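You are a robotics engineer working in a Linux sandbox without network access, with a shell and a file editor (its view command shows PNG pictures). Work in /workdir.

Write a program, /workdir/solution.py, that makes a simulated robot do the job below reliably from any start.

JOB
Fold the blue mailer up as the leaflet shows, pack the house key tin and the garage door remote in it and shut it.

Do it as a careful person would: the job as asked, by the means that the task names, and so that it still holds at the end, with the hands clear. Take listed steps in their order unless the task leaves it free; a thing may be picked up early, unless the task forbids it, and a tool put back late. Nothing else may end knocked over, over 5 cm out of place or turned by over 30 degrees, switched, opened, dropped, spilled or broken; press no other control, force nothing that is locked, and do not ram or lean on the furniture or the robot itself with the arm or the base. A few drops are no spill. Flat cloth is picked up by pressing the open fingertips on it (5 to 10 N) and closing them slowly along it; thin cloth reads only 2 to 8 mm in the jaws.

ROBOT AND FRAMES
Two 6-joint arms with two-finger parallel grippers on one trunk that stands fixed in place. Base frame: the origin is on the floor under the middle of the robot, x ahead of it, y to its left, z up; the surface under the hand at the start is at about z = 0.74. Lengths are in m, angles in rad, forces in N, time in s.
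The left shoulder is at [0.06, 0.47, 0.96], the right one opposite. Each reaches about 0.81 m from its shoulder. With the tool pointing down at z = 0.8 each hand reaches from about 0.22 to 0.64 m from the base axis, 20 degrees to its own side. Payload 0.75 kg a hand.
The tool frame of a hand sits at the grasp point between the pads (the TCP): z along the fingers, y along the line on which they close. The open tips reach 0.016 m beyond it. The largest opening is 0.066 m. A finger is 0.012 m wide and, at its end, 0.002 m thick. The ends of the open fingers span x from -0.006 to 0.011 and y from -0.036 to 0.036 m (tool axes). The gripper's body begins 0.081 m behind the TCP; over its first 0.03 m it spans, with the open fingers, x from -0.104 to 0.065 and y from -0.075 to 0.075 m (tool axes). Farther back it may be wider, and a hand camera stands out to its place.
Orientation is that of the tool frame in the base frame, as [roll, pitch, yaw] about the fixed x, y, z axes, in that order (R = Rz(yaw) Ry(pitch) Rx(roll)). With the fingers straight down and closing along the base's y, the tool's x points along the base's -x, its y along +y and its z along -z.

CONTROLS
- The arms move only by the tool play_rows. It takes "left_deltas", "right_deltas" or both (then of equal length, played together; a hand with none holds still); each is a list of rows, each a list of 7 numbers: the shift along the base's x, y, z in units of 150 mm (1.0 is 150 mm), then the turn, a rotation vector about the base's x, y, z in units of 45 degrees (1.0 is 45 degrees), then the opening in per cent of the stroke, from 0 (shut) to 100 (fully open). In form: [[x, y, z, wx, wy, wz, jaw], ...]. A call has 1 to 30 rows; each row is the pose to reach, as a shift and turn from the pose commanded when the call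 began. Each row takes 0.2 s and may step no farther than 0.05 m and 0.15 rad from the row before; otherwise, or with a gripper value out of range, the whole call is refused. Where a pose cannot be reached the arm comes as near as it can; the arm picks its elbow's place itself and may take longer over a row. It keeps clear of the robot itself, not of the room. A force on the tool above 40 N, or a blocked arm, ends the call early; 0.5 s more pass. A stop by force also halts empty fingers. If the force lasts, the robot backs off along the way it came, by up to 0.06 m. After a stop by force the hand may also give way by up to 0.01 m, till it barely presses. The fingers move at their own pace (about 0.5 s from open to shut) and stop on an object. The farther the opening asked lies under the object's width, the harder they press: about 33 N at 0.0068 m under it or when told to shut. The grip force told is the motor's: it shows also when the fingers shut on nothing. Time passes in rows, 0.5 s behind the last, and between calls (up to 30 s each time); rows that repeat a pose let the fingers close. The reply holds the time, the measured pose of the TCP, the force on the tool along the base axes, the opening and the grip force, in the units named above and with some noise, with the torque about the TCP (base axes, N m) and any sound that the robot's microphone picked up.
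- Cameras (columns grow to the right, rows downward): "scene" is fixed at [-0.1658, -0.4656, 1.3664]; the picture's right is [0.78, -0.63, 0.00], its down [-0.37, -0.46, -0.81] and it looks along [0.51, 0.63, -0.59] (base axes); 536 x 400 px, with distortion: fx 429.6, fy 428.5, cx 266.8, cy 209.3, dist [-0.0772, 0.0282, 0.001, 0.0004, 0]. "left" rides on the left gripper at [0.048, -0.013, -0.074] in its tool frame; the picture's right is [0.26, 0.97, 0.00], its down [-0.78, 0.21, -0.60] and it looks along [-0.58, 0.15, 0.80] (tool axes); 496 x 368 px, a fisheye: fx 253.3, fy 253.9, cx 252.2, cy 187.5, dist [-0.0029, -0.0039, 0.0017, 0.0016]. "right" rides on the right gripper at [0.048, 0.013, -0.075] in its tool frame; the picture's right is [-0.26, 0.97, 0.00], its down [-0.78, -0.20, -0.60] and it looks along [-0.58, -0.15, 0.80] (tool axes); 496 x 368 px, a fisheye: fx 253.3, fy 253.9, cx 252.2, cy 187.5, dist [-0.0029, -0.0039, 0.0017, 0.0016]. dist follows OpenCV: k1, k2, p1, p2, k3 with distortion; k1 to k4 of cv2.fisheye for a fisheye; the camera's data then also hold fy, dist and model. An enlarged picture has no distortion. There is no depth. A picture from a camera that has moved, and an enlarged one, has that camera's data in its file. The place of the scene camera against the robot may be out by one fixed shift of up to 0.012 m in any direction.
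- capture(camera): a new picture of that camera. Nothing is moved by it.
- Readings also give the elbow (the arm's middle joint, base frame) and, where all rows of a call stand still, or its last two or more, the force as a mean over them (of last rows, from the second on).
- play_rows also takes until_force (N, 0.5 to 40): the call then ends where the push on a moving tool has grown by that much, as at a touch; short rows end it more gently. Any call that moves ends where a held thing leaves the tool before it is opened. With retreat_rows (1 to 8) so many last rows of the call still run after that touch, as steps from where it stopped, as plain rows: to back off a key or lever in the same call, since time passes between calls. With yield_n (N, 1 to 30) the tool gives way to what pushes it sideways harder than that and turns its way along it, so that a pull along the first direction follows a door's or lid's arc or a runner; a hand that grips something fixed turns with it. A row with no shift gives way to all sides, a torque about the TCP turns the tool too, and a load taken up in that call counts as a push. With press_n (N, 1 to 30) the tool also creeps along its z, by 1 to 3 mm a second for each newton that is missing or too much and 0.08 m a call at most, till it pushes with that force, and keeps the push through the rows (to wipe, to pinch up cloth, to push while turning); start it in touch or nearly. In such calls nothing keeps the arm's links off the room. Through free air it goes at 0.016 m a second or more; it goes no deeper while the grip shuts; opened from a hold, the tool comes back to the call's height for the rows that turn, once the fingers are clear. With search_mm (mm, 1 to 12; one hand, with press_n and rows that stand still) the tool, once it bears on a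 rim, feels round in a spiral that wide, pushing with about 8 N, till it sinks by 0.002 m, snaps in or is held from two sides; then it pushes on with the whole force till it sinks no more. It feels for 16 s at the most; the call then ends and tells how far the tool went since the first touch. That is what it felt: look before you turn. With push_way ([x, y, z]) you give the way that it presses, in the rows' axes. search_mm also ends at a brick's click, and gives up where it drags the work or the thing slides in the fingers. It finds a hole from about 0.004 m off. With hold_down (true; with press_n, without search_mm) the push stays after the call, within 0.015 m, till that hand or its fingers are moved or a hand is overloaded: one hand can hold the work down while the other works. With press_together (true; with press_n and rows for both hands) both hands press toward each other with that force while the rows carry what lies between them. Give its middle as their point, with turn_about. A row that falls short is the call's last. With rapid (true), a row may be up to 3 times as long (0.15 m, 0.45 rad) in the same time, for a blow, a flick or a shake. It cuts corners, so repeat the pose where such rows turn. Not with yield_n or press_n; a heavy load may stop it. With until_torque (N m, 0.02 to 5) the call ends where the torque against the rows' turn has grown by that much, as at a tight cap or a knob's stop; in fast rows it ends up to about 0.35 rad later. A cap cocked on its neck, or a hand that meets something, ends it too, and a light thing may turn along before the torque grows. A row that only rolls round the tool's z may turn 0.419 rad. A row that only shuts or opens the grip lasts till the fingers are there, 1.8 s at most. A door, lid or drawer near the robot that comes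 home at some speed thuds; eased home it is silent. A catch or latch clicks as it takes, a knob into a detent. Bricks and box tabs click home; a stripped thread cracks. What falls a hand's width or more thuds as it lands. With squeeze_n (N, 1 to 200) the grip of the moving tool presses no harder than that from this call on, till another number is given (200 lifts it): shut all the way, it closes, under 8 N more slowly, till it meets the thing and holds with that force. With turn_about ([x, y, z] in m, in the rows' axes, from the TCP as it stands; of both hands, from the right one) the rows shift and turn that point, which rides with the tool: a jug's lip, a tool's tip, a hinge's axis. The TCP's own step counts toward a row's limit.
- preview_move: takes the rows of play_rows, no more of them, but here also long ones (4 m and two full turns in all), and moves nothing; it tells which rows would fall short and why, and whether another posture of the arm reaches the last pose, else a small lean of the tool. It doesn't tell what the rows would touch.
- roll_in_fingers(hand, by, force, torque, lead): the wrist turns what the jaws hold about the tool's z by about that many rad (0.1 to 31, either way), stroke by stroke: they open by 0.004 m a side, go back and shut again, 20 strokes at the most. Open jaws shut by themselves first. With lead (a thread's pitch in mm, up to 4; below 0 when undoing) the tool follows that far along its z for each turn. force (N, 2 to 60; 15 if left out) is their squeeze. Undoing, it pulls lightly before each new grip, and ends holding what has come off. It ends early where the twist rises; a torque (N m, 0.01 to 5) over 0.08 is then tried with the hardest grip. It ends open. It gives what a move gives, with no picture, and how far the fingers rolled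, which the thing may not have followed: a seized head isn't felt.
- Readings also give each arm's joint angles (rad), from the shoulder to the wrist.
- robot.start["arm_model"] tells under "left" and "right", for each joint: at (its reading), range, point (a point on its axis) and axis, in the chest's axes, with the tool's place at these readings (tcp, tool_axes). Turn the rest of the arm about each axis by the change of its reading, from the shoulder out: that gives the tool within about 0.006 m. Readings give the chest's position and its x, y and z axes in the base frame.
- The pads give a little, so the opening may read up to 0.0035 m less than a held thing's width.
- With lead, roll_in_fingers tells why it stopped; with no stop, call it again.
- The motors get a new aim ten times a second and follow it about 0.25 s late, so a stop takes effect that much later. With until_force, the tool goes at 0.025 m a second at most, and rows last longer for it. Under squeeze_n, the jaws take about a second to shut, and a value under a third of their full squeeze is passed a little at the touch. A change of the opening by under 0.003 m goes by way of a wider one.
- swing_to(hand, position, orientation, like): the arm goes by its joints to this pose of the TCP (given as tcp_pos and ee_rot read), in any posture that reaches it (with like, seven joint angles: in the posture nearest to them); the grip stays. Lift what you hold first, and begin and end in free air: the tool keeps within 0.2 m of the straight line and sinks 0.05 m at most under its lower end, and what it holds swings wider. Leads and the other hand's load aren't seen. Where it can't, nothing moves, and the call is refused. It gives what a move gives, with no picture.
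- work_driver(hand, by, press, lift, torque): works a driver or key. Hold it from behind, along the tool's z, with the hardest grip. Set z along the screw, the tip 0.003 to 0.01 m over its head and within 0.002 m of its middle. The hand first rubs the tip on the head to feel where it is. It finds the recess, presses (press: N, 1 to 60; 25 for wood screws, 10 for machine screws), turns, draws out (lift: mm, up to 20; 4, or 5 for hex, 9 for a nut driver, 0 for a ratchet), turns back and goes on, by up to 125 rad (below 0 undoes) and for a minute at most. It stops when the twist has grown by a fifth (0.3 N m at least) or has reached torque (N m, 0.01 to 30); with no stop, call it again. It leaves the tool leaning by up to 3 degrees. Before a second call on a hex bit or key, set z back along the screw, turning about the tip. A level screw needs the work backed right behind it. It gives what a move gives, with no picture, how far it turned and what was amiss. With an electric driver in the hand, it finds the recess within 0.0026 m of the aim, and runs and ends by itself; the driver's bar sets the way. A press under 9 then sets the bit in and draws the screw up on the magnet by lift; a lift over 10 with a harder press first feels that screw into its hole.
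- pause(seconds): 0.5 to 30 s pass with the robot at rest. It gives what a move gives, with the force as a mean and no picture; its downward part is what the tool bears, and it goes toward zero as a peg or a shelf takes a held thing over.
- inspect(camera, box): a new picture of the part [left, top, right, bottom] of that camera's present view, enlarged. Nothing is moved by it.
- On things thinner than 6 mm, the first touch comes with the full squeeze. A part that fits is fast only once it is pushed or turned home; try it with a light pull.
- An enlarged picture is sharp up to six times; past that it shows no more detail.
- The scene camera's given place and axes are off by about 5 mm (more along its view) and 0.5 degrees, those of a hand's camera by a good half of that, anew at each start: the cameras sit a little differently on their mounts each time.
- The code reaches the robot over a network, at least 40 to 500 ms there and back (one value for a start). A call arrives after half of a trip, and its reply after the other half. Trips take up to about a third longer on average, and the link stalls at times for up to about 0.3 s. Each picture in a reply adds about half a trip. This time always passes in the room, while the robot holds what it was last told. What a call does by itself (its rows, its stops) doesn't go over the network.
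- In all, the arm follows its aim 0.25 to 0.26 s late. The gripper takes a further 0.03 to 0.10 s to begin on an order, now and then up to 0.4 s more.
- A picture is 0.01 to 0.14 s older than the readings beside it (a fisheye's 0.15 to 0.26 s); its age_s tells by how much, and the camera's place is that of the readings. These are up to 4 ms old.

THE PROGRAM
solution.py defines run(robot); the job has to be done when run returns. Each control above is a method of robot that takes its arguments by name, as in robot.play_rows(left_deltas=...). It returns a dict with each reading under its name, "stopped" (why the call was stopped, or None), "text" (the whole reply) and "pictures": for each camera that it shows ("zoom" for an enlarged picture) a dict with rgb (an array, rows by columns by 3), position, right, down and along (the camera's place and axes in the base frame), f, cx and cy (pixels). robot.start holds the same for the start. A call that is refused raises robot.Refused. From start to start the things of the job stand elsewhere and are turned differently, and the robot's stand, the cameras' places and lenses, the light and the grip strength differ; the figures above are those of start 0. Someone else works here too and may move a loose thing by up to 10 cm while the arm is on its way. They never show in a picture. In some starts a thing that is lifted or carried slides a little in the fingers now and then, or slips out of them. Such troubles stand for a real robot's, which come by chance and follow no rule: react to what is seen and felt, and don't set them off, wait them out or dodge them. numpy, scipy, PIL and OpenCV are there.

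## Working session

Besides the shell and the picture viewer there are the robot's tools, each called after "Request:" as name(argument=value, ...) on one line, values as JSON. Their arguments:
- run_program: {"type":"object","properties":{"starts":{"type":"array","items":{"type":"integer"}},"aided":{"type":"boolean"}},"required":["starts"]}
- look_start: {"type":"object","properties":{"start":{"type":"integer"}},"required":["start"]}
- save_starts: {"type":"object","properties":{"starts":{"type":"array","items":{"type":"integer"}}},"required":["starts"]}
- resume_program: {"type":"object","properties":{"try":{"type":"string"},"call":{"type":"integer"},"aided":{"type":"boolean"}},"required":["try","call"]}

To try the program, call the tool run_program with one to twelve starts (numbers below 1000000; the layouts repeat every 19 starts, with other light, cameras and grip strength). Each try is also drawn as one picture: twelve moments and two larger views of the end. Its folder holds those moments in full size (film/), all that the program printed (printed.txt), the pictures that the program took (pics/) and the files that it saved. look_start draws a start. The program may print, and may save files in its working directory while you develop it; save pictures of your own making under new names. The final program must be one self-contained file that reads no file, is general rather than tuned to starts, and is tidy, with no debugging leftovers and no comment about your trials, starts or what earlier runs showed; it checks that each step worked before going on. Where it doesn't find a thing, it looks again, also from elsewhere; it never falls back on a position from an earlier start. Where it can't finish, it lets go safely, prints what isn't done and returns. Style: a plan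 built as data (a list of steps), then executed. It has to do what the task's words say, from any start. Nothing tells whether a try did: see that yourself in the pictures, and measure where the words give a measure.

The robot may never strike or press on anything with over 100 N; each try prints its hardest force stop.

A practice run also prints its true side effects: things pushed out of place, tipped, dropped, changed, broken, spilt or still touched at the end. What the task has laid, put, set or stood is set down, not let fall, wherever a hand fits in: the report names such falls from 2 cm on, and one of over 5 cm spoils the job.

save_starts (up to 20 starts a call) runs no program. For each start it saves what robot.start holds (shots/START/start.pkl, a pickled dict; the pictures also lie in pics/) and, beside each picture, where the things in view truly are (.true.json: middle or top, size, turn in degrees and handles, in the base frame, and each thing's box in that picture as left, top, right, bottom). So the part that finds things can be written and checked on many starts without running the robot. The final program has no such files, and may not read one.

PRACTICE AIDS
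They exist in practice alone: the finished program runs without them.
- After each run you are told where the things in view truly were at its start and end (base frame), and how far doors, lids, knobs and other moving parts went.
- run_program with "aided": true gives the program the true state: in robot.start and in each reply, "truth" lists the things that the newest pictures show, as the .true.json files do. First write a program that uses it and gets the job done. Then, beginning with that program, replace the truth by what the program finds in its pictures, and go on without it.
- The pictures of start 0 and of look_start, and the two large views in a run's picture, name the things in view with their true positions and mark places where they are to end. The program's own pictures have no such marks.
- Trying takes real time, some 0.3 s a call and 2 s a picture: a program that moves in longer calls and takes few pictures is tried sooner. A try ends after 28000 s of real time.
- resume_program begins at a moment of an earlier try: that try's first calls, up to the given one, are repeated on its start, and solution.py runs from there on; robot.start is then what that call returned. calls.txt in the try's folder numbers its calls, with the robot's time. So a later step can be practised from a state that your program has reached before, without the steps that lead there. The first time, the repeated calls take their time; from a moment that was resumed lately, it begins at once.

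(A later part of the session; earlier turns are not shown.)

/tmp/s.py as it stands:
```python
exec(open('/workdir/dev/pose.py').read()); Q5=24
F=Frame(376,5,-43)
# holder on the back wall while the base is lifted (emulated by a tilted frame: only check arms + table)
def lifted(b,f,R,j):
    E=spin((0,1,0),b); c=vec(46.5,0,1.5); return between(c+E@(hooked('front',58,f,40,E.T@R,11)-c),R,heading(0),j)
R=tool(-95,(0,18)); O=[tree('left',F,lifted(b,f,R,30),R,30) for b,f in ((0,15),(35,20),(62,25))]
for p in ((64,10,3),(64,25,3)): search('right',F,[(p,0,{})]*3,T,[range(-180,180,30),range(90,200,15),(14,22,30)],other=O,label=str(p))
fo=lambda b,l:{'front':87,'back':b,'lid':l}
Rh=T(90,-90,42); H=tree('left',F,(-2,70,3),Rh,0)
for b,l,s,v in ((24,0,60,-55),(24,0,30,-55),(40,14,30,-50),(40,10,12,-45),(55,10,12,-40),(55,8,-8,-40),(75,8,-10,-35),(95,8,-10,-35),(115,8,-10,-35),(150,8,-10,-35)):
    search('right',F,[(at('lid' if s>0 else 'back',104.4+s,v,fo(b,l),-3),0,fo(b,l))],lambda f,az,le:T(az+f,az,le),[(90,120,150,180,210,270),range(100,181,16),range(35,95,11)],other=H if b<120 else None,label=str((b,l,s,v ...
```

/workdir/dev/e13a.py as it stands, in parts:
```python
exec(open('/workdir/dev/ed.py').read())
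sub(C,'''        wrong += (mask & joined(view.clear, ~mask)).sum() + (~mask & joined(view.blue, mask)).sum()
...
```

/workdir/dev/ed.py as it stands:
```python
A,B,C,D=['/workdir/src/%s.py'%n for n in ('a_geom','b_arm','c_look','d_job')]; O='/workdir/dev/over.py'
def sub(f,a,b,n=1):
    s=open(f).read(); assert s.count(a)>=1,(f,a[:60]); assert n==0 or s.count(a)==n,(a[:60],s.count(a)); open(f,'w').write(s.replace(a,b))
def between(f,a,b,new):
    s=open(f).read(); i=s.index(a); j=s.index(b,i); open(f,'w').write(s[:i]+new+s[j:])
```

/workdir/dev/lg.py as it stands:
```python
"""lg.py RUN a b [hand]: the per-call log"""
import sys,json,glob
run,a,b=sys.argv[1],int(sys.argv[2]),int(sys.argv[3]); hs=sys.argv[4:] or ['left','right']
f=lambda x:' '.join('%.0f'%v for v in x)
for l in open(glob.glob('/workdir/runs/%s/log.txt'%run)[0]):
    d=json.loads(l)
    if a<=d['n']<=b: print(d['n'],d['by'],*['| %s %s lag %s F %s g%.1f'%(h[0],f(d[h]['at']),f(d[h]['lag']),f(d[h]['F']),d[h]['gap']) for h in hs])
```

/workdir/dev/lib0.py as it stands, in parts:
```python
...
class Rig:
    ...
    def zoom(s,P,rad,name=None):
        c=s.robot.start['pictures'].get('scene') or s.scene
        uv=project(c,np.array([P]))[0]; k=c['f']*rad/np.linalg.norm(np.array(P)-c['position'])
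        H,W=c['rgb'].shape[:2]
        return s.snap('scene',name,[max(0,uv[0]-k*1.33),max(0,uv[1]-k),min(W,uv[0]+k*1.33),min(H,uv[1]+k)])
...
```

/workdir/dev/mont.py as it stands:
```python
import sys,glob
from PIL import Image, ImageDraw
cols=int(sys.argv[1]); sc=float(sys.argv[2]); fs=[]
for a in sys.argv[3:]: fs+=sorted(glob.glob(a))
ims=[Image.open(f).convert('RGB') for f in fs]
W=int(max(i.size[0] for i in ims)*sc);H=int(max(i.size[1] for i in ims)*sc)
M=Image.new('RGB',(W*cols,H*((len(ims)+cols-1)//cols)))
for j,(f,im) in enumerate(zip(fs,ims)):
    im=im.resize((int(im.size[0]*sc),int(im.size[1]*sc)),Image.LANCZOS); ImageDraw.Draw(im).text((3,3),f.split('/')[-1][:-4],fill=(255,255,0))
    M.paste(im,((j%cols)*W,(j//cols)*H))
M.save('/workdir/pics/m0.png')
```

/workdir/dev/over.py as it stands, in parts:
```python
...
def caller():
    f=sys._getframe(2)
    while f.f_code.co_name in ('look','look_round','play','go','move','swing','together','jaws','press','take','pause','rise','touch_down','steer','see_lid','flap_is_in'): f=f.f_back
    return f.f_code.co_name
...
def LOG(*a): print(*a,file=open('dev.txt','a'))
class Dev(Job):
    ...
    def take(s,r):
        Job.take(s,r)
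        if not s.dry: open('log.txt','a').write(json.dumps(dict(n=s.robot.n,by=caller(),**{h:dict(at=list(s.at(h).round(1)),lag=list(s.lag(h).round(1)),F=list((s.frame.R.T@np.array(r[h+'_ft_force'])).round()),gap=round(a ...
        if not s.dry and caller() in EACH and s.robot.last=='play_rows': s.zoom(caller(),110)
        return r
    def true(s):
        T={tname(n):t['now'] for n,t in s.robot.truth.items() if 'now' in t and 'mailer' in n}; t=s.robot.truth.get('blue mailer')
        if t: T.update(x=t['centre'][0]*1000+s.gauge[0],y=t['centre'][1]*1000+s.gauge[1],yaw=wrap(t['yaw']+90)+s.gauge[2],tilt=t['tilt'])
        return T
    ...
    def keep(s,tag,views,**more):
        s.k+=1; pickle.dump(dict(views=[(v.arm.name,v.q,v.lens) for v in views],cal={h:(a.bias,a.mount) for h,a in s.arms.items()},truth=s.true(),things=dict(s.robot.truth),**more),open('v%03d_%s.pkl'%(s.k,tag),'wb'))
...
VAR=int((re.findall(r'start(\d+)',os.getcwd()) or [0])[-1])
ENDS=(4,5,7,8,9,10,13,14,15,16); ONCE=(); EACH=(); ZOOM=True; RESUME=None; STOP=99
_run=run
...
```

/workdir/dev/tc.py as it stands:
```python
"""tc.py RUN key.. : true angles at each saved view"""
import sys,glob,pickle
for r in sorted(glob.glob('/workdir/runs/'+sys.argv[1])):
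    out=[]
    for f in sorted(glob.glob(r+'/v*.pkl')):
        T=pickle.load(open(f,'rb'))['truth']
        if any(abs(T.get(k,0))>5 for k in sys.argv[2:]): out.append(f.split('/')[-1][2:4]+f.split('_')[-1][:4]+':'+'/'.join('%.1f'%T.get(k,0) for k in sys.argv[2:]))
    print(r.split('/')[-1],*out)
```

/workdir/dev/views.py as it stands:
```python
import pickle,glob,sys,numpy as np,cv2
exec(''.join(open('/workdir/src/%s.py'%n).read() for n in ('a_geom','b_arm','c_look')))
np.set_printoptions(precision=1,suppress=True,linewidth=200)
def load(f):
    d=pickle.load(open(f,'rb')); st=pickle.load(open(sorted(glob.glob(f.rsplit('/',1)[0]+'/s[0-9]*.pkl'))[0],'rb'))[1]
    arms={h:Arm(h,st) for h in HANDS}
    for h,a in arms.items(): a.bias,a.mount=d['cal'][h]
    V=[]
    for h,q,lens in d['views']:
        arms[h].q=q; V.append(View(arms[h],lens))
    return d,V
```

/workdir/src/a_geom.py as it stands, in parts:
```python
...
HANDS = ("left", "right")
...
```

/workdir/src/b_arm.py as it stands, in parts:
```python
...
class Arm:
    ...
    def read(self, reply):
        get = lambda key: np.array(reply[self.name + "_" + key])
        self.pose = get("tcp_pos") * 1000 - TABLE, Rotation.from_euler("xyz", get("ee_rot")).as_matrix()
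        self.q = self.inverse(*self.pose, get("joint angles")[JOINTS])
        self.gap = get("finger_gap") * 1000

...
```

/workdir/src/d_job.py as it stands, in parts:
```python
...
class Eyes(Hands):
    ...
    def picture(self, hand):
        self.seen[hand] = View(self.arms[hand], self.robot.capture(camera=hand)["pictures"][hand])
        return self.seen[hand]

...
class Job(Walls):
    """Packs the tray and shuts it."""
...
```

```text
truly, parts that move: blue mailer left inner wall turns from 90 (shut) to 0 (open) degrees: -0 at the start, -0 to 112.1 on the way, 86.7 at the end; blue mailer left back ear turns from 90 (shut) to 0 (open) degrees: 0 at the start, -32.6 to 172 on the way, 89.4 at the end; blue mailer left wall top turns from 90 (shut) to 0 (open) degrees: -0 at the start, -0 to 93.5 on the way, 92.6 at the end; blue mailer left outer wall turns from 90 (shut) to 0 (open) degrees: -0 at the start, -1.9 to 90.6 on the way, 89.5 at the end; blue mailer right front ear turns from 90 (shut) to 0 (open) degrees: -0 at the start, -62.6 to 148.6 on the way, 89.4 at the end; blue mailer left lid wing turns from 90 (shut) to 0 (open) degrees: 0 at the start, -1.4 to 172 on the way, 103.2 at the end; blue mailer right outer wall turns from 90 (shut) to 0 (open) degrees: -0 at the start, -0 to 90.6 on the way, 89.5 at the end; blue mailer right wall top turns from 90 (shut) to 0 (open) degrees: -0 at the start, -0 to 92.4 on the way, 91.7 at the end
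t 943.5

start 111: the program ran to its end; ended at 808 s after 461 calls; force stops 0; side effects: none; picture: runs/080_start111/film.png
truly, at the start (base frame, m): blue mailer middle [0.407, 0.115, 0.742], turned -139.0 degrees; house key tin middle [0.452, 0.313, 0.748], turned -60.0 degrees; blue mailer inside top [0.409, 0.112, 0.743], turned -139.0 degrees; garage door remote middle [0.322, -0.259, 0.748], turned -159.0 degrees; blue mailer front wall middle [0.357, 0.172, 0.742], turned to -0.0 degrees (shut 90.0, open 0.0); blue mailer left front ear middle [0.433, 0.237, 0.742], turned to -0.0 degrees (shut 90.0, open 0.0); blue mailer left outer wall middle [0.491, 0.189, 0.742], turned to -0.0 degrees (shut 90.0, open 0.0); blue mailer right front ear middle [0.283, 0.105, 0.742], turned to -0.0 degrees (shut 90.0, open 0.0); blue mailer left wall top middle [0.516, 0.211, 0.742], turned to -0.0 degrees (shut 90.0, open 0.0); blue mailer right lid wing middle [0.435, -0.058, 0.742], turned to -0.0 degrees (shut 90.0, open 0.0); blue mailer right back ear middle [0.38, -0.006, 0.742], turned to -0.0 degrees (shut 90.0, open 0.0); blue mailer right inner wall middle [0.274, -0.001, 0.742], turned to -0.0 degrees (shut 90.0, open 0.0); blue mailer right outer wall middle [0.322, 0.041, 0.742], turned to -0.0 degrees (shut 90.0, open 0.0); blue mailer back wall middle [0.457, 0.058, 0.742], turned to -0.0 degrees (shut 90.0, open 0.0); blue mailer right wall top middle [0.298, 0.02, 0.742], turned to -0.0 degrees (shut 90.0, open 0.0); blue mailer left inner wall middle [0.539, 0.231, 0.742], turned to -0.0 degrees (shut 90.0, open 0.0)
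truly, at the end (base frame, m): blue mailer middle [0.375, 0.025, 0.741], turned -84.0 degrees; house key tin middle [0.418, 0.42, 0.748], turned -10.0 degrees; blue mailer inside top [0.379, 0.026, 0.743], turned -84.0 degrees; garage door remote middle [0.38, -0.301, 0.748], turned -170.0 degrees; blue mailer right inner wall middle [0.392, -0.147, 0.761], turned to -1.6 degrees (shut 90.0, open 0.0); blue mailer left lid wing middle [0.455, 0.127, 0.82], turned to 0.1 degrees (shut 90.0, open 0.0); blue mailer right front ear middle [0.353, -0.067, 0.77], turned to 60.6 degrees (shut 90.0, open 0.0); blue mailer left front ear middle [0.337, 0.108, 0.77], turned to 72.9 degrees (shut 90.0, open 0.0); blue mailer right lid wing middle [0.474, -0.058, 0.82], turned to -0.6 degrees (shut 90.0, open 0.0); blue mailer right wall top middle [0.389, -0.118, 0.747], turned to 21.8 degrees (shut 90.0, open 0.0); blue mailer left back ear middle [0.396, 0.105, 0.77], turned to 98.8 degrees (shut 90.0, open 0.0); blue mailer right back ear middle [0.412, -0.055, 0.77], turned to 79.6 degrees (shut 90.0, open 0.0); blue mailer right outer wall middle [0.386, -0.086, 0.744], turned to 4.3 degrees (shut 90.0, open 0.0); blue mailer left inner wall middle [0.357, 0.201, 0.744], turned to 1.2 degrees (shut 90.0, open 0.0); blue mailer left wall top middle [0.36, 0.17, 0.742], turned to 1.1 degrees (shut 90.0, open 0.0); blue mailer left outer wall middle [0.364, 0.137, 0.742], turned to 0.8 degrees (shut 90.0, open 0.0)
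truly, parts that move: blue mailer front wall turns from 90 (shut) to 0 (open) degrees: -0 at the start, -0.1 to 155.8 on the way, 86.8 at the end; blue mailer left front ear turns from 90 (shut) to 0 (open) degrees: -0 at the start, -91.6 to 148.9 on the way, 72.9 at the end; blue mailer left outer wall turns from 90 (shut) to 0 (open) degrees: -0 at the start, -2 to 10.4 on the way, 0.8 at the end; blue mailer right front ear turns from 90 (shut) to 0 (open) degrees: -0 at the start, -60.2 to 151.7 on the way, 60.6 at the end; blue mailer left wall top turns from 90 (shut) to 0 (open) degrees: -0 at the start, -0 to 5.3 on the way, 1.1 at the end; blue mailer right lid wing turns from 90 (shut) to 0 (open) degrees: -0 at the start, -1.3 to 3.9 on the way, -0.6 at the end; blue mailer right back ear turns from 90 (shut) to 0 (open) degrees: -0 at the start, -39.8 to 172 on the way, 79.6 at the end; blue mailer right inner wall turns from 90 (shut) to 0 (open) degrees: -0 at the start, -1.6 to 9.4 on the way, -1.6 at the end
Could not fold the right side: the right tab has not clicked home
Could not fold the right side: the right tab has not clicked home
Could not fold the right side: the right tab has not clicked home
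Could not fold the right side: the right tab has not clicked home
Not done: fold the right side; fold the left side; pack the tin; pack the remote; fold the wings in; tuck the flap in; shut the lid; square the front wall
t 808.2
```

```bash
cd /workdir; sed -n '/== 8/,$p' runs/080_start111/dev.txt | cut -c1-170; ls runs/080_start111 | grep ^z
```

```text
== 8 fold_ear #252 t455
#261 v31 fold_ear m0.01 376 23 5 RBE=108(99)
   ear 80 true 78
== 9 fold_side #262 t474
#291 v32 fold_side m0.12 381 18 6 RFE=90(61) RBE=90(80) RO=92(0)
#291 v33 fold_side m0.06 381 18 6 RFE=88(61) RBE=89(80) RO=-0 RI=135
!! Trouble('the right tab has not clicked home') [('fold_side', 1139), ('require', 774)]
#292 TRUE fail9 back=86 front=90 LBE=99 LFE=74 lid=-57 RBE=80 RFE=61
== 9 fold_side #298 t543
#302 v34 hold m0.08 381 17 6 RFE=88(61) RBE=89(80) RT=38(1)
#306 v35 hold m0.06 380 17 6 RFE=88(61) RBE=89(80)
#316 v36 hold m0.06 379 26 5 RFE=88(61) RBE=89(80)
#345 v37 fold_side m0.12 375 26 5 RFE=90(68) RBE=90(99) RO=91(4)
#345 v38 fold_side m0.06 375 26 5 RFE=90(68) RBE=89(99) RO=2 RI=134
!! Trouble('the right tab has not clicked home') [('fold_side', 1139), ('require', 774)]
#346 TRUE fail9 back=79 RBE=99 RFE=68 RO=4
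== 9 fold_side #352 t631
#356 v39 hold m0.10 375 25 5 RFE=90(68) RBE=90(99) RT=38(21) RI=134(-2)
#360 v40 hold m0.08 375 25 5 RFE=90(68) RBE=89(99) RI=134(-2)
#370 v41 hold m0.07 378 21 6 RFE=90(68) RBE=89(99)
#399 v42 fold_side m0.12 380 21 6 RFE=90(64) RBE=90(80) RO=91(4)
#399 v43 fold_side m0.06 380 21 6 RFE=87(64) RBE=89(80) RO=4 RI=135
!! Trouble('the right tab has not clicked home') [('fold_side', 1139), ('require', 774)]
#400 TRUE fail9 back=85 RBE=80 RFE=64
== 9 fold_side #406 t719
#410 v44 hold m0.09 379 19 6 RFE=87(64) RBE=89(80) RI=135(-1)
#414 v45 hold m0.07 379 19 6 RFE=87(64) RBE=89(80)
#424 v46 hold m0.07 377 26 5 RFE=87(64) RBE=89(80)
#453 v47 fold_side m0.12 377 26 5 RFE=90(61) RBE=90(80) RO=91(4)
#453 v48 fold_side m0.06 377 26 5 RFE=88(61) RBE=89(80) RO=4 RI=135
!! Trouble('the right tab has not clicked home') [('fold_side', 1139), ('require', 774)]
#454 TRUE fail9 RFE=61
z292_fail9.png
z346_fail9.png
z400_fail9.png
z454_fail9.png
```

```bash
cd /workdir; python3 dev/lg.py 080_start111 261 272; python3 dev/lg.py 080_start111 316 326; echo; for s in 100 101 103 106 107; do n=$(grep -m1 "== 9" runs/080_start$s/dev.txt | sed 's/.*#\([0-9]*\).*/\1/'); echo "-- $s"; python3 dev/lg.py 080_start$s $((n+2)) $((n+5)); done; grep gauge runs/080_start1*/dev.txt | cut -c10-120; ls runs/080_start111/film
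```

```text
262 f | l -48 45 35 lag 0 -0 0 F -1 1 4 g1.8 | r -58 -151 169 lag 2 1 2 F -0 -0 -1 g65.9
263 lift_side | l -48 45 35 lag 0 -0 0 F -0 1 4 g1.8 | r -76 -166 112 lag -1 -1 2 F 0 1 1 g0.0
264 lift_side | l -47 63 60 lag 2 -0 -0 F 2 -3 -2 g2.2 | r -76 -167 112 lag -0 -0 -0 F -0 0 2 g0.0
265 lift_side | l -47 63 60 lag 2 0 0 F 2 -3 -3 g2.2 | r -74 -160 63 lag 1 -0 1 F -3 -1 3 g0.0
266 lift_side | l -47 63 60 lag 1 0 0 F 3 -2 -3 g2.2 | r 14 -158 58 lag -3 -0 -4 F -3 -1 2 g0.0
267 lift_side | l -45 42 43 lag 3 -3 8 F -4 8 12 g2.2 | r 15 -150 62 lag -2 1 -6 F -2 0 -2 g0.0
268 fold_side | l -45 41 43 lag 4 -4 8 F -2 6 12 g2.2 | r 14 -69 50 lag -2 -2 -7 F -2 -4 1 g44.4
269 fold_side | l -45 41 43 lag 4 -4 8 F -2 6 12 g2.2 | r 15 -74 14 lag -2 -1 -6 F 1 1 1 g27.0
270 seat | l -45 41 43 lag 4 -4 8 F -1 7 13 g2.2 | r 13 -80 11 lag -4 -2 -9 F 0 2 7 g2.8
271 seat | l -44 41 43 lag 4 -4 9 F -3 9 18 g2.7 | r 20 -85 14 lag 3 -5 -4 F -4 -10 3 g4.4
272 seat | l -46 40 42 lag 3 -5 8 F -2 2 9 g2.5 | r 14 -82 10 lag -2 -2 -8 F -5 -6 1 g13.6
317 lift_side | l -49 48 34 lag 1 1 0 F 2 -1 1 g1.8 | r -76 -166 112 lag -1 -1 2 F 0 0 2 g0.0
318 lift_side | l -49 64 62 lag -1 -1 3 F 3 -2 -3 g1.8 | r -76 -166 112 lag -0 -0 -0 F 0 1 2 g0.0
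319 lift_side | l -50 65 62 lag -1 -0 3 F 3 -3 -3 g1.8 | r -74 -160 64 lag 1 -0 2 F -3 0 2 g0.0
320 lift_side | l -50 65 62 lag -1 -0 3 F 2 -3 -3 g1.8 | r 15 -158 58 lag -2 0 -4 F -4 0 3 g0.0
321 lift_side | l -52 47 38 lag -3 -0 4 F -4 8 6 g2.6 | r 16 -153 60 lag -0 -2 -8 F -0 -3 -0 g0.0
322 fold_side | l -50 47 37 lag -2 -1 3 F -1 3 4 g1.7 | r 16 -68 49 lag -1 -2 -8 F -5 -5 0 g44.7
323 fold_side | l -50 46 36 lag -2 -1 2 F -1 2 1 g1.7 | r 14 -72 16 lag -3 1 -5 F -2 1 3 g27.1
324 seat | l -51 47 35 lag -3 -0 1 F -1 1 1 g1.7 | r 14 -83 7 lag -3 -5 -14 F 4 4 1 g2.0
325 seat | l -50 47 36 lag -2 -1 2 F -1 7 12 g2.1 | r 20 -82 16 lag 3 -2 -2 F -5 -8 3 g2.3
326 seat | l -51 47 36 lag -2 -1 1 F -1 2 4 g2.0 | r 16 -83 13 lag -1 -3 -6 F -4 -8 2 g13.3

-- 100
230 lift_side | l -46 64 60 lag 1 -1 0 F 2 -3 -2 g1.9 | r -78 -168 107 lag -0 -0 -0 F 1 1 2 g0.0
231 lift_side | l -46 64 60 lag 1 -1 0 F 4 -3 -3 g1.9 | r -74 -159 65 lag 1 1 3 F -2 0 2 g0.0
232 lift_side | l -46 64 60 lag 1 -1 1 F 2 -3 -2 g1.9 | r 15 -160 58 lag -2 -2 -4 F -4 1 1 g0.0
233 lift_side | l -47 46 35 lag 0 -1 0 F -3 5 5 g1.9 | r 14 -151 64 lag -2 -0 -5 F -3 -1 0 g0.0
-- 101
230 lift_side | l -45 63 58 lag 2 -0 -1 F 2 -4 -3 g2.3 | r -77 -167 110 lag -0 -1 -1 F 1 1 2 g0.0
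231 lift_side | l -45 63 59 lag 2 -0 -0 F 2 -3 -3 g2.3 | r -74 -160 63 lag 1 -0 1 F -3 -1 2 g0.0
232 lift_side | l -45 64 59 lag 2 0 -0 F 1 -2 -2 g2.3 | r 13 -158 59 lag -4 -0 -3 F -4 -0 3 g0.0
233 lift_side | l -46 46 34 lag 1 -0 -0 F -3 5 3 g2.1 | r 12 -150 61 lag -4 0 -7 F -3 -1 -0 g0.0
-- 103
256 lift_side | l -44 65 62 lag 1 -0 2 F 2 -3 -2 g1.7 | r -78 -166 109 lag -0 -0 -0 F -0 0 1 g0.1
257 lift_side | l -44 66 62 lag 1 0 2 F 2 -3 -2 g1.7 | r -74 -160 62 lag 1 -0 -0 F -3 -2 3 g0.1
258 lift_side | l -44 66 62 lag 1 1 2 F 1 -3 -1 g1.7 | r 14 -158 58 lag -3 -0 -4 F -3 -1 2 g0.1
259 lift_side | l -45 47 37 lag 1 -0 1 F -1 3 3 g1.9 | r 14 -150 64 lag -3 0 -4 F -3 -2 -0 g0.1
-- 106
273 lift_side | l -49 65 58 lag -1 -0 -1 F 2 -4 -3 g1.7 | r -78 -166 109 lag 0 -0 -0 F 1 0 2 g0.1
274 lift_side | l -49 66 58 lag -1 -0 -1 F 3 -4 -2 g1.7 | r -73 -160 63 lag 2 -0 1 F -2 -1 3 g0.1
275 lift_side | l -49 66 58 lag -1 -0 -0 F 1 -4 -2 g1.7 | r 14 -159 59 lag -3 -1 -3 F -4 -0 2 g0.1
276 lift_side | l -48 47 35 lag -0 -1 0 F -2 5 3 g1.8 | r 13 -150 63 lag -4 0 -6 F -2 -2 -0 g0.1
-- 107
213 lift_side | l -44 65 60 lag 2 -0 1 F 2 -3 -2 g1.6 | r -79 -167 108 lag -0 -0 -0 F 1 0 1 g0.1
214 lift_side | l -44 66 60 lag 2 0 1 F 2 -4 -2 g1.6 | r -73 -159 63 lag 2 1 1 F -2 -1 2 g0.1
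215 lift_side | l -45 66 61 lag 2 0 1 F 3 -3 -2 g1.6 | r 14 -159 59 lag -4 -1 -3 F -2 -1 2 g0.1
216 lift_side | l -44 48 35 lag 3 0 -0 F -2 5 5 g1.7 | r 14 -151 64 lag -3 0 -4 F -2 -3 -1 g0.1
start100/dev.txt:gauge [-2. -1. -0.] [-0. -0.  0.  1. -0. -1.] [-0.  0. -0. -0.  2. -1.]
start101/dev.txt:gauge [ 7. -3. -0.] [-0. -0.  1.  1. -3. -0.] [ 1.  0. -0. -4. -1. -2.]
start102/dev.txt:gauge [ 4.  2. -0.] [ 1.  0. -0. -3. -0. -1.] [ 0.  0. -0. -0. -1.  4.]
start103/dev.txt:gauge [-1.  5.  1.] [-2. -0.  0.  3.  2.  0.] [-1. -1.  1.  5. -1.  1.]
start104/dev.txt:gauge [-3. -2.  0.] [-1. -0. -0.  4.  1. -3.] [ 1.  0.  0. -3.  0. -1.]
start105/dev.txt:gauge [ 8. -4. -0.] [ 1.  0. -0. -2. -3. -1.] [-1.  0. -0.  1.  0. -0.]
start106/dev.txt:gauge [-6.  5.  1.] [-0.  0.  0. -2.  3.  1.] [ 2.  0.  0. -2. -2. -1.]
start107/dev.txt:gauge [-2.  2.  0.] [ 0.  0. -0. -1.  1. -1.] [-1. -0.  0.  3.  1. -4.]
start108/dev.txt:gauge [-7.  1.  1.] [ 0.  0. -1. -1.  3. -2.] [ 2.  1. -1. -6.  1.  4.]
start109/dev.txt:gauge [ 2. -2. -0.] [-1. -0. -0.  3. -0.  4.] [ 0.  0.  0. -2. -0. -3.]
start110/dev.txt:gauge [3. 2. 1.] [-1. -0.  0.  2.  0.  0.] [ 0.  0. -0.  1. -1.  2.]
start111/dev.txt:gauge [ 2. -1. -0.] [ 2.  0. -0. -4. -1. -4.] [ 0.  0. -0. -1.  0.  3.]
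00_0s.png
01_34s.png
02_80s.png
03_104s.png
04_135s.png
05_190s.png
06_238s.png
07_350s.png
08_431s.png
09_533s.png
10_732s.png
11_808s.png
```

View /workdir/runs/080_start111/film.png

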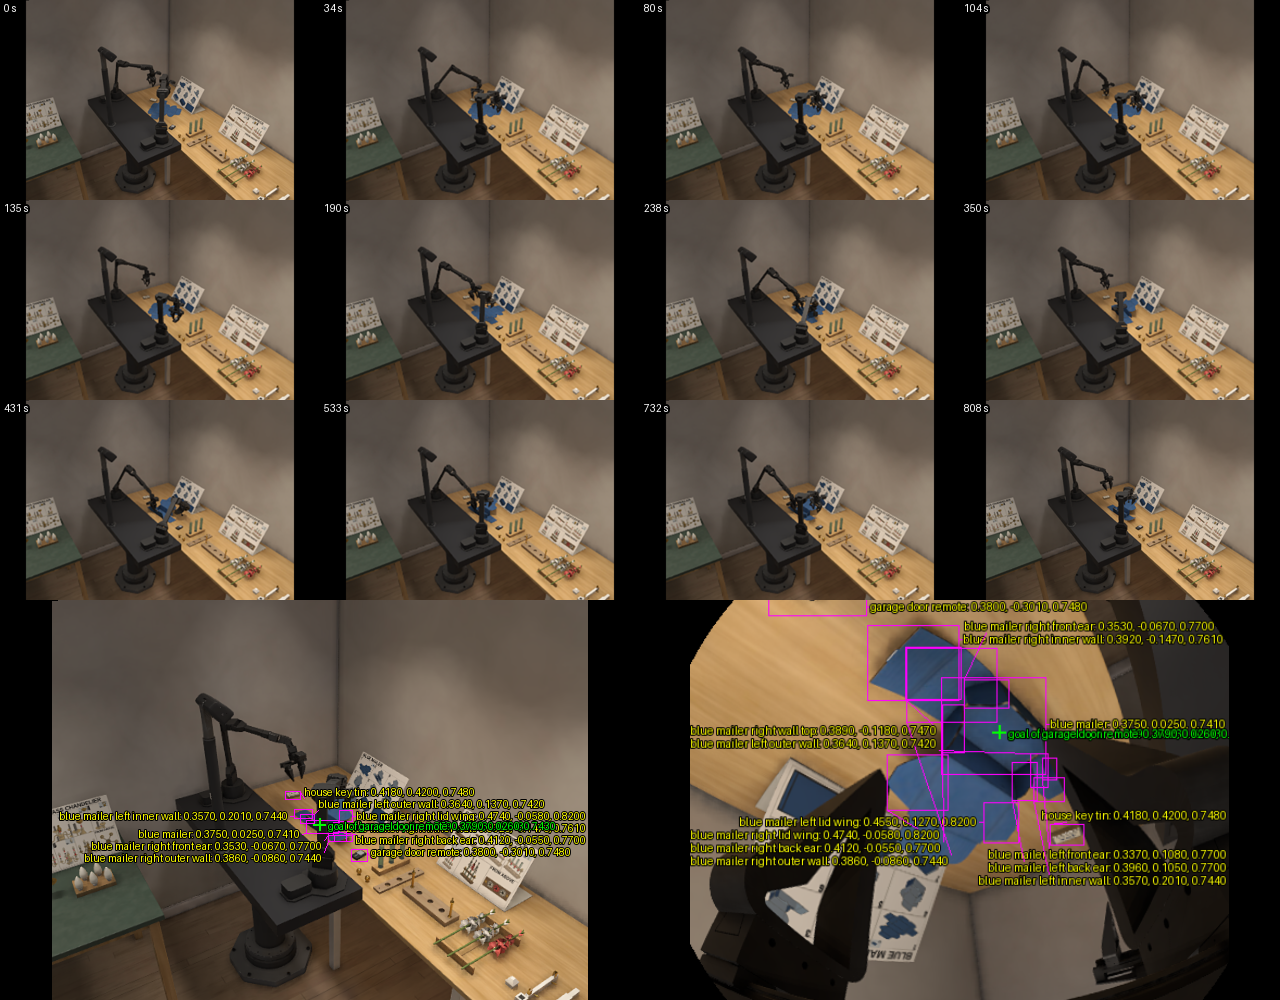

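```bash
cd /workdir; cat > dev/ls.py <<'E'
"""ls.py RUNS.. : each lift_side: grip, gaps, holder lag/force after un-roll"""
import sys,json,glob
f=lambda x:' '.join('%.0f'%v for v in x)
rows=[]
for pat in sys.argv[1:]:
  for r in sorted(glob.glob('/workdir/runs/'+pat)):
    L=[json.loads(l) for l in open(r+'/log.txt')]
    idx=[i for i,d in enumerate(L) if d['by']=='lift_side' and L[i-1]['by']!='lift_side']
    for i in idx:
        h='left' if L[i]['left']['gap']>0.8 else 'right'; j=i
        while L[j+1]['by']=='lift_side': j+=1
        a,b,c=L[i][h],L[i+1][h],L[j][h]
        rows.append((a['grip'],'%s %s grip %.0f at %s g %.1f %.1f %.1f Froll %s | lag %s F %s'%(r[14:],h[0],a['grip'],f(a['at']),a['gap'],b['gap'],c['gap'],f(b['F']),f(c['lag']),f(c['F']))))
for g,t in sorted(rows)[:26]: print(t)
print(len(rows),[round(g) for g,t in sorted(rows)][::6])
E
python3 dev/ls.py '080*' '077*' '075*' '073*' '072*'
```

```text
Traceback (most recent call last):
  File "/workdir/dev/ls.py", line 13, in <module>
    rows.append((a['grip'],'%s %s grip %.0f at %s g %.1f %.1f %.1f Froll %s | lag %s F %s'%(r[14:],h[0],a['grip'],f(a['at']),a['gap'],b['gap'],c['gap'],f(b['F']),f(c['lag']),f(c['F']))))
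                 ~^^^^^^^^
KeyError: 'grip'
```

```bash
cd /workdir; python3 dev/ls.py '080*' '077*'
```

```text
077_start75 r grip 20 at -46 -47 35 g 1.9 1.9 2.1 Froll 1 2 -0 | lag 0 0 -0 F -2 -4 2
077_start75 l grip 21 at -47 46 35 g 1.9 1.9 1.8 Froll 3 -2 -3 | lag 0 -1 -0 F -3 6 4
077_start44 l grip 21 at -48 46 34 g 2.0 2.0 2.2 Froll 2 -4 -2 | lag 1 -1 0 F -3 4 3
080_start103 l grip 21 at -45 47 36 g 1.7 1.7 1.9 Froll 2 -3 -2 | lag 1 -0 1 F -1 3 3
080_start103 r grip 21 at -48 -48 36 g 1.9 1.9 2.2 Froll 0 1 0 | lag 0 1 1 F -2 -6 3
080_start101 l grip 21 at -47 46 34 g 2.3 2.3 2.1 Froll 2 -4 -3 | lag 1 -0 -0 F -3 5 3
077_start44 r grip 22 at -46 -46 34 g 2.1 2.1 2.2 Froll 0 2 0 | lag -0 1 2 F -2 -4 3
080_start101 r grip 22 at -46 -46 34 g 2.1 2.1 2.2 Froll 1 2 0 | lag -1 1 3 F -3 -6 4
077_start82 l grip 24 at -46 48 35 g 1.8 1.8 2.0 Froll 4 -2 -3 | lag 1 0 1 F -2 4 3
077_start82 r grip 25 at -47 -47 35 g 2.3 1.9 1.6 Froll 1 2 1 | lag 0 -1 1 F -2 -5 3
077_start70 r grip 25 at -46 -47 35 g 1.9 1.9 1.9 Froll 0 2 -0 | lag -1 -0 1 F -3 -5 3
077_start70 l grip 25 at -47 47 33 g 1.9 1.9 1.7 Froll 3 -2 -3 | lag 2 1 1 F -2 4 2
077_start85 l grip 26 at -48 46 35 g 2.2 2.2 2.3 Froll 3 -3 -3 | lag 3 -1 0 F -3 6 6
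077_start81 l grip 26 at -48 48 35 g 2.2 2.2 1.9 Froll 2 -3 -2 | lag 2 -0 -0 F -3 5 3
077_start81 r grip 26 at -46 -47 33 g 2.0 2.0 2.0 Froll 1 1 -0 | lag 2 -0 0 F -1 -4 2
077_start85 r grip 26 at -46 -45 34 g 2.0 2.0 1.9 Froll 1 1 0 | lag 1 0 -0 F -3 -5 6
080_start104 l grip 27 at -46 46 34 g 2.0 2.0 2.0 Froll 2 -4 -2 | lag 1 1 -0 F -3 4 5
077_start69 l grip 27 at -46 47 35 g 2.0 2.0 1.8 Froll 3 -4 -3 | lag 1 -0 0 F -4 6 6
077_start69 r grip 27 at -48 -46 35 g 1.8 1.8 2.1 Froll 0 2 -1 | lag 1 1 1 F -1 -4 2
080_start104 r grip 27 at -45 -47 34 g 2.1 2.1 2.1 Froll 1 2 1 | lag 2 2 1 F -3 -4 4
080_start109 l grip 29 at -47 46 36 g 1.8 1.8 1.8 Froll 3 -3 -2 | lag -0 -0 -0 F -3 6 6
080_start109 r grip 29 at -47 -48 37 g 2.0 2.0 2.0 Froll 0 2 -1 | lag 1 0 -0 F -1 -5 1
077_start86 r grip 30 at -47 -46 36 g 2.0 2.0 2.0 Froll 0 0 1 | lag 1 0 0 F -3 -5 2
077_start86 l grip 30 at -45 47 34 g 1.9 1.9 1.9 Froll 2 -4 -2 | lag 0 0 -0 F -4 6 4
080_start108 r grip 30 at -45 -45 34 g 1.8 1.8 2.0 Froll 1 2 0 | lag -0 -0 0 F -3 -5 3
080_start108 l grip 30 at -48 49 35 g 1.8 1.8 1.8 Froll 2 -4 -4 | lag 3 -1 2 F -3 4 2
50 [20, 22, 26, 27, 30, 33, 33, 33, 33]
```

```bash
cd /workdir; python3 dev/ls.py '080_start111'; grep -n "stop\|sound" runs/080_start111/dev.txt | cut -c1-150; python3 dev/lg.py 080_start111 372 378;  python3 dev/lg.py 080_start111 426 431; python3 dev/tc.py 080_start111 'right outer' 'right top' 'left outer' front tilt | tr ' ' '\n' | tail -19 | tr '\n' ' '; echo; ls runs/080_start111 | grep -v pkl; sed -n 262,268p runs/080_start111/calls.txt | cut -c1-200
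```

```text
080_start111 l grip 33 at -48 47 34 g 1.7 1.7 1.8 Froll 2 -4 -2 | lag -2 1 1 F -3 4 3
080_start111 l grip 33 at -48 45 35 g 1.8 2.2 2.2 Froll 2 -3 -2 | lag 3 -3 8 F -4 8 12
080_start111 l grip 33 at -48 48 34 g 1.8 1.8 1.9 Froll 1 -3 -3 | lag -0 -1 0 F -2 5 2
080_start111 l grip 33 at -49 48 34 g 1.8 1.8 2.6 Froll 3 -2 -3 | lag -3 -0 4 F -4 8 6
4 [33]
372 lift_side | l -46 65 58 lag 2 -1 0 F 1 -3 -3 g1.8 | r -75 -166 112 lag -1 -1 -1 F 0 0 2 g0.2
373 lift_side | l -46 65 58 lag 1 -0 0 F 2 -4 -3 g1.8 | r -75 -160 64 lag 0 0 2 F -2 -1 2 g0.2
374 lift_side | l -46 65 58 lag 1 -0 1 F 2 -2 -2 g1.8 | r 14 -158 58 lag -3 -0 -4 F -4 -1 3 g0.2
375 lift_side | l -48 47 34 lag -0 -1 0 F -2 5 2 g1.9 | r 14 -150 61 lag -4 0 -8 F -2 -1 -3 g0.2
376 fold_side | l -48 47 33 lag -0 -1 -0 F -1 3 2 g1.8 | r 14 -68 49 lag -3 -2 -7 F -5 -5 0 g45.2
377 fold_side | l -48 47 33 lag -0 -2 -0 F -1 3 4 g1.8 | r 15 -75 14 lag -2 -2 -6 F 0 1 1 g26.9
378 seat | l -48 47 33 lag -0 -2 -0 F -1 5 6 g1.9 | r 15 -82 9 lag -2 -4 -12 F 4 3 4 g2.0
426 lift_side | l -49 64 58 lag -1 0 0 F 2 -4 -2 g1.7 | r -75 -166 113 lag -0 -0 -0 F 1 1 2 g0.2
427 lift_side | l -49 65 59 lag -1 1 1 F 2 -3 -1 g1.7 | r -74 -161 63 lag 1 -1 1 F -2 -1 2 g0.2
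428 lift_side | l -49 65 60 lag -1 1 2 F 2 -2 -2 g1.7 | r 14 -158 58 lag -3 0 -4 F -3 -0 2 g0.2
429 lift_side | l -50 48 35 lag -2 1 1 F -3 4 3 g1.8 | r 14 -150 63 lag -3 1 -5 F -4 -3 1 g0.2
430 fold_side | l -50 47 34 lag -2 -0 -0 F -2 3 2 g1.7 | r 15 -68 49 lag -2 -1 -8 F -5 -4 1 g44.4
431 fold_side | l -50 47 34 lag -2 -0 -0 F -2 3 3 g1.7 | r 15 -74 14 lag -2 -1 -6 F 0 0 2 g26.8
30ear.:0.4/0.0/0.6/90.5/0.0 31ear.:0.4/0.0/0.6/90.5/0.0 32side:0.4/0.0/0.8/89.6/0.0 33side:0.4/0.0/0.8/89.6/0.0 34hold:0.4/0.7/0.8/86.5/0.0 35hold:0.0/0.0/0.8/86.5/0.0 36hold:0.4/0.0/0.7/89.5/0.0 37side:4.1/0.0/0.8/90.3/0.0 38side:4.1/0.0/0.8/90.3/0.0 39hold:4.2/20.6/0.8/86.8/0.0 40hold:0.0/0.0/0.8/86.8/0.0 41hold:4.2/0.0/0.8/90.1/0.0 42side:4.2/0.0/0.8/89.9/0.0 43side:4.2/0.0/0.8/89.9/0.0 44hold:4.2/0.0/0.8/86.8/0.0 45hold:0.0/0.0/0.8/86.8/0.0 46hold:4.2/0.0/0.8/89.6/0.0 47side:4.3/0.0/0.8/89.9/0.0 48side:4.3/0.0/0.8/89.9/0.0 
calls.txt
dev.txt
film
film.png
log.txt
pics
printed.txt
solution.py
z292_fail9.png
z346_fail9.png
z400_fail9.png
z454_fail9.png
262 474.5 s pause
263 478.0 s play_rows
264 480.2 s play_rows
265 481.6 s play_rows
266 483.8 s play_rows
267 486.0 s play_rows
268 492.0 s play_rows
```

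```bash
cd /workdir; python3 dev/lg.py 080_start100 233 236; cat dev/raw.py; R=runs/080_start111; python3 dev/mont.py 2 1.0 $R/z292* $R/z346* $R/z400* $R/z454*
```

```text
233 lift_side | l -47 46 35 lag 0 -1 0 F -3 5 5 g1.9 | r 14 -151 64 lag -2 -0 -5 F -3 -1 0 g0.0
234 fold_side | l -47 46 35 lag 1 -1 0 F -2 4 5 g1.9 | r 16 -70 51 lag -1 -3 -6 F -4 -3 2 g44.9
235 fold_side | l -47 45 35 lag 1 -2 0 F -2 3 5 g1.9 | r 15 -75 15 lag -2 -2 -5 F 1 1 2 g25.2
236 seat | l -47 45 35 lag 1 -2 0 F -2 4 5 g2.0 | r 16 -82 14 lag -1 -4 -6 F 5 5 8 g8.8
"""raw.py RUN n n [left|right] : saved views, plain"""
exec(open('/workdir/dev/views.py').read())
ims=[]; hs=[a for a in sys.argv if a in HANDS] or HANDS
for a in sys.argv[1:]:
    if 'start' in a: run=a; continue
    if a in HANDS: continue
    d,V=load(glob.glob('/workdir/runs/%s/v%03d_*.pkl'%(run,int(a)))[0])
    for v in V:
        if v.arm.name in hs:
            c=v.project(vec(d['state']['x'],d['state']['y'],50)) if 'state' in d else (248,184)
            ims.append(cv2.getRectSubPix(v.lens['rgb'][...,::-1].copy(),(300,260),tuple(map(float,c))))
c=min(4,len(ims))
ims+=[ims[0]*0]*(-len(ims)%c)
cv2.imwrite('/workdir/pics/m0.png',np.vstack([np.hstack(ims[i:i+c]) for i in range(0,len(ims),c)]))
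```

View /workdir/pics/m0.png

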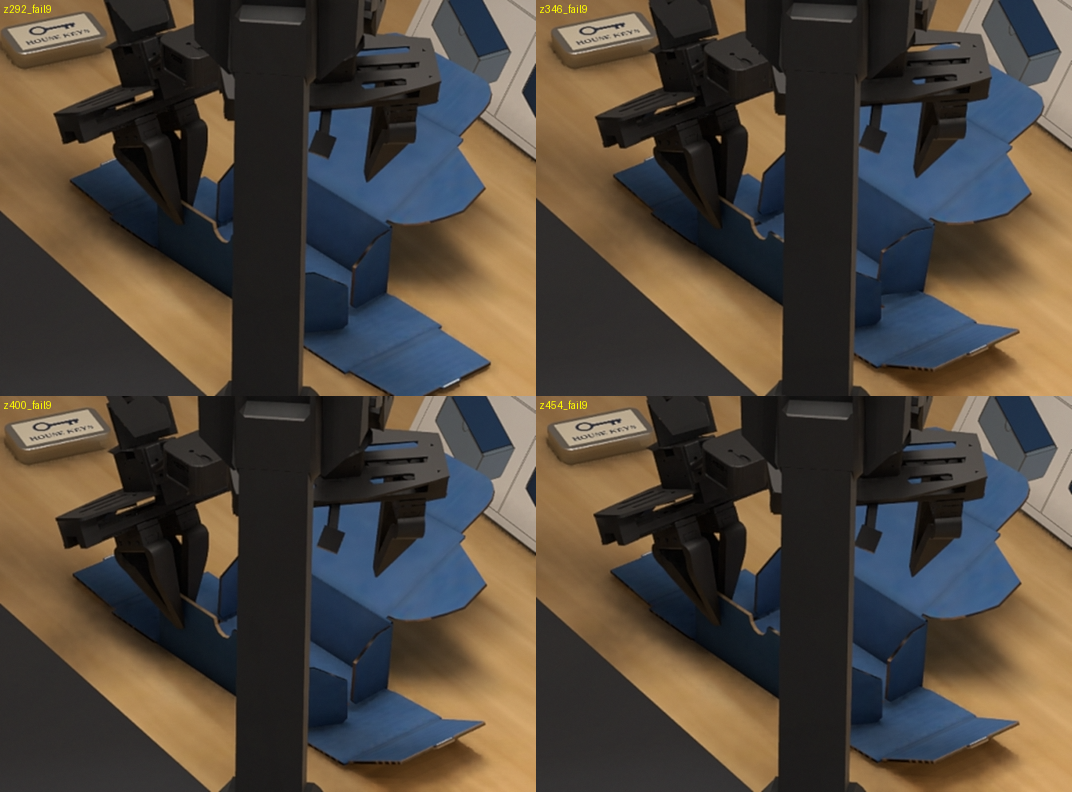

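```bash
cd /workdir; python3 - <<'E'
exec(open('/workdir/dev/ed.py').read())
sub(O,"""and s.robot.last=='play_rows': s.zoom(caller(),110)
""","""and s.robot.last=='play_rows':
            who=caller(); s.zoom(who,RAD)
            if who in HANDPICS: s.keep('pic_'+who,[Job.picture(s,h) for h in HANDS],state=dict(s.state)); LOG('   v%d tilt'%s.k,s.true().get('tilt'))
""")
sub(O,"ZOOM=True;","ZOOM=True; RAD=110; HANDPICS=();")
E
./mk 'RESUME=("080_start111",9)' 'STOP=10' 'ONCE=(9,)' "EACH=('lift_side','fold_side','seat')" "HANDPICS=('lift_side',)" 'RAD=170'; sed -n 404,408p runs/080_start111/calls.txt
```

```text
404 716.4 s play_rows
405 717.8 s play_rows
406 718.9 s pause
407 720.4 s play_rows
408 721.5 s pause
```

Request:
resume_program(try="080_start111", call=406, aided=true)

```text
start 111: the program ran to its end; ended at 815 s after 90 calls; force stops 0; side effects: none; picture: runs/081_start111/film.png
truly, at the start (base frame, m): blue mailer middle [0.407, 0.115, 0.742], turned -139.0 degrees; house key tin middle [0.452, 0.313, 0.748], turned -60.0 degrees; blue mailer inside top [0.409, 0.112, 0.743], turned -139.0 degrees; garage door remote middle [0.322, -0.259, 0.748], turned -159.0 degrees; blue mailer front wall middle [0.357, 0.172, 0.742], turned to -0.0 degrees (shut 90.0, open 0.0); blue mailer left front ear middle [0.433, 0.237, 0.742], turned to -0.0 degrees (shut 90.0, open 0.0); blue mailer left outer wall middle [0.491, 0.189, 0.742], turned to -0.0 degrees (shut 90.0, open 0.0); blue mailer right front ear middle [0.283, 0.105, 0.742], turned to -0.0 degrees (shut 90.0, open 0.0); blue mailer left wall top middle [0.516, 0.211, 0.742], turned to -0.0 degrees (shut 90.0, open 0.0); blue mailer right lid wing middle [0.435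, -0.058, 0.742], turned to -0.0 degrees (shut 90.0, open 0.0); blue mailer right back ear middle [0.38, -0.006, 0.742], turned to -0.0 degrees (shut 90.0, open 0.0); blue mailer right inner wall middle [0.274, -0.001, 0.742], turned to -0.0 degrees (shut 90.0, open 0.0); blue mailer right outer wall middle [0.322, 0.041, 0.742], turned to -0.0 degrees (shut 90.0, open 0.0); blue mailer back wall middle [0.457, 0.058, 0.742], turned to -0.0 degrees (shut 90.0, open 0.0); blue mailer right wall top middle [0.298, 0.02, 0.742], turned to -0.0 degrees (shut 90.0, open 0.0); blue mailer left inner wall middle [0.539, 0.231, 0.742], turned to -0.0 degrees (shut 90.0, open 0.0)
truly, at the end (base frame, m): blue mailer middle [0.374, 0.025, 0.741], turned -84.0 degrees; house key tin middle [0.418, 0.42, 0.748], turned -10.0 degrees; blue mailer inside top [0.378, 0.026, 0.743], turned -84.0 degrees; garage door remote middle [0.38, -0.301, 0.748], turned -170.0 degrees; blue mailer right front ear middle [0.353, -0.067, 0.77], turned to 60.6 degrees (shut 90.0, open 0.0); blue mailer left front ear middle [0.336, 0.107, 0.77], turned to 72.9 degrees (shut 90.0, open 0.0); blue mailer right inner wall middle [0.393, -0.146, 0.761], turned to -1.5 degrees (shut 90.0, open 0.0); blue mailer left lid wing middle [0.454, 0.128, 0.82], turned to 0.1 degrees (shut 90.0, open 0.0); blue mailer right wall top middle [0.39, -0.118, 0.747], turned to 22.8 degrees (shut 90.0, open 0.0); blue mailer left back ear middle [0.394, 0.105, 0.771], turned to 98.8 degrees (shut 90.0, open 0.0); blue mailer right back ear middle [0.412, -0.055, 0.771], turned to 79.6 degrees (shut 90.0, open 0.0); blue mailer right lid wing middle [0.475, -0.057, 0.82], turned to -0.6 degrees (shut 90.0, open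 0.0); blue mailer right outer wall middle [0.386, -0.087, 0.744], turned to 4.3 degrees (shut 90.0, open 0.0); blue mailer front wall middle [0.326, 0.02, 0.77], turned to 86.8 degrees (shut 90.0, open 0.0); blue mailer left outer wall middle [0.361, 0.137, 0.742], turned to 0.8 degrees (shut 90.0, open 0.0); blue mailer lid middle [0.465, 0.035, 0.82], turned to -57.2 degrees (shut 90.0, open 0.0)
truly, parts that move: blue mailer front wall turns from 90 (shut) to 0 (open) degrees: -0 at the start, -0.1 to 155.8 on the way, 86.8 at the end; blue mailer left front ear turns from 90 (shut) to 0 (open) degrees: -0 at the start, -91.6 to 148.9 on the way, 72.9 at the end; blue mailer left outer wall turns from 90 (shut) to 0 (open) degrees: -0 at the start, -2 to 10.5 on the way, 0.8 at the end; blue mailer right front ear turns from 90 (shut) to 0 (open) degrees: -0 at the start, -60.2 to 151.7 on the way, 60.6 at the end; blue mailer left wall top turns from 90 (shut) to 0 (open) degrees: -0 at the start, -0 to 5.4 on the way, 1.1 at the end; blue mailer right lid wing turns from 90 (shut) to 0 (open) degrees: -0 at the start, -1.3 to 3.9 on the way, -0.6 at the end; blue mailer right back ear turns from 90 (shut) to 0 (open) degrees: -0 at the start, -39.8 to 172 on the way, 79.6 at the end; blue mailer right inner wall turns from 90 (shut) to 0 (open) degrees: -0 at the start, -1.6 to 9.4 on the way, -1.5 at the end
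t 814.5
```

```bash
cd /workdir; R=runs/081_start111; cut -c1-150 $R/dev.txt; python3 dev/mont.py 3 0.8 $(ls $R/z* | head -7 | tail -6)
```

```text
== 9 fold_side #407 t720
#411 v44 hold m0.09 380 19 6 RFE=87(64) RBE=89(80) RI=135(-1)
#415 v45 hold m0.07 379 19 6 RFE=87(64) RBE=88(80)
#425 v46 hold m0.06 377 26 5 RFE=87(64) RBE=89(80)
#427 TRUE lift_side back=83 RT=23
   v47 tilt 0
#431 TRUE lift_side LI=5 LO=10 LT=5
   v48 tilt 21
   v49 tilt 21
   v50 tilt 21
#443 TRUE lift_side LO=1 LT=1 RI=5 RO=11 RT=68
   v51 tilt 0
#447 TRUE fold_side RI=0 RO=7 RT=34
#449 TRUE fold_side RBE=88
#451 TRUE seat back=86
#453 TRUE seat RBE=91
#457 TRUE seat RBE=98
#459 TRUE seat RBE=89
#461 TRUE seat LO=4 RO=4
#463 TRUE seat RBE=92
#465 TRUE seat back=83 LO=1 RBE=99
#467 TRUE seat RBE=90
#469 TRUE seat LO=4
#471 TRUE seat RBE=93
#473 TRUE seat LO=1 RBE=99
#483 TRUE fold_side back=92 RBE=122 RFE=83 RT=28
#485 TRUE fold_side back=85 LI=1 RBE=80 RFE=61 RT=23
#490 v52 fold_side m0.12 376 26 6 RFE=90(61) RBE=90(80) RO=91(4) RI=90(-2)
#490 v53 fold_side m0.06 376 26 6 RFE=87(61) RBE=89(80) RO=3 RI=135(-2)
!! Trouble('the right tab has not clicked home') [('fold_side', 1139), ('require', 774)]
#491 TRUE fail9 
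```

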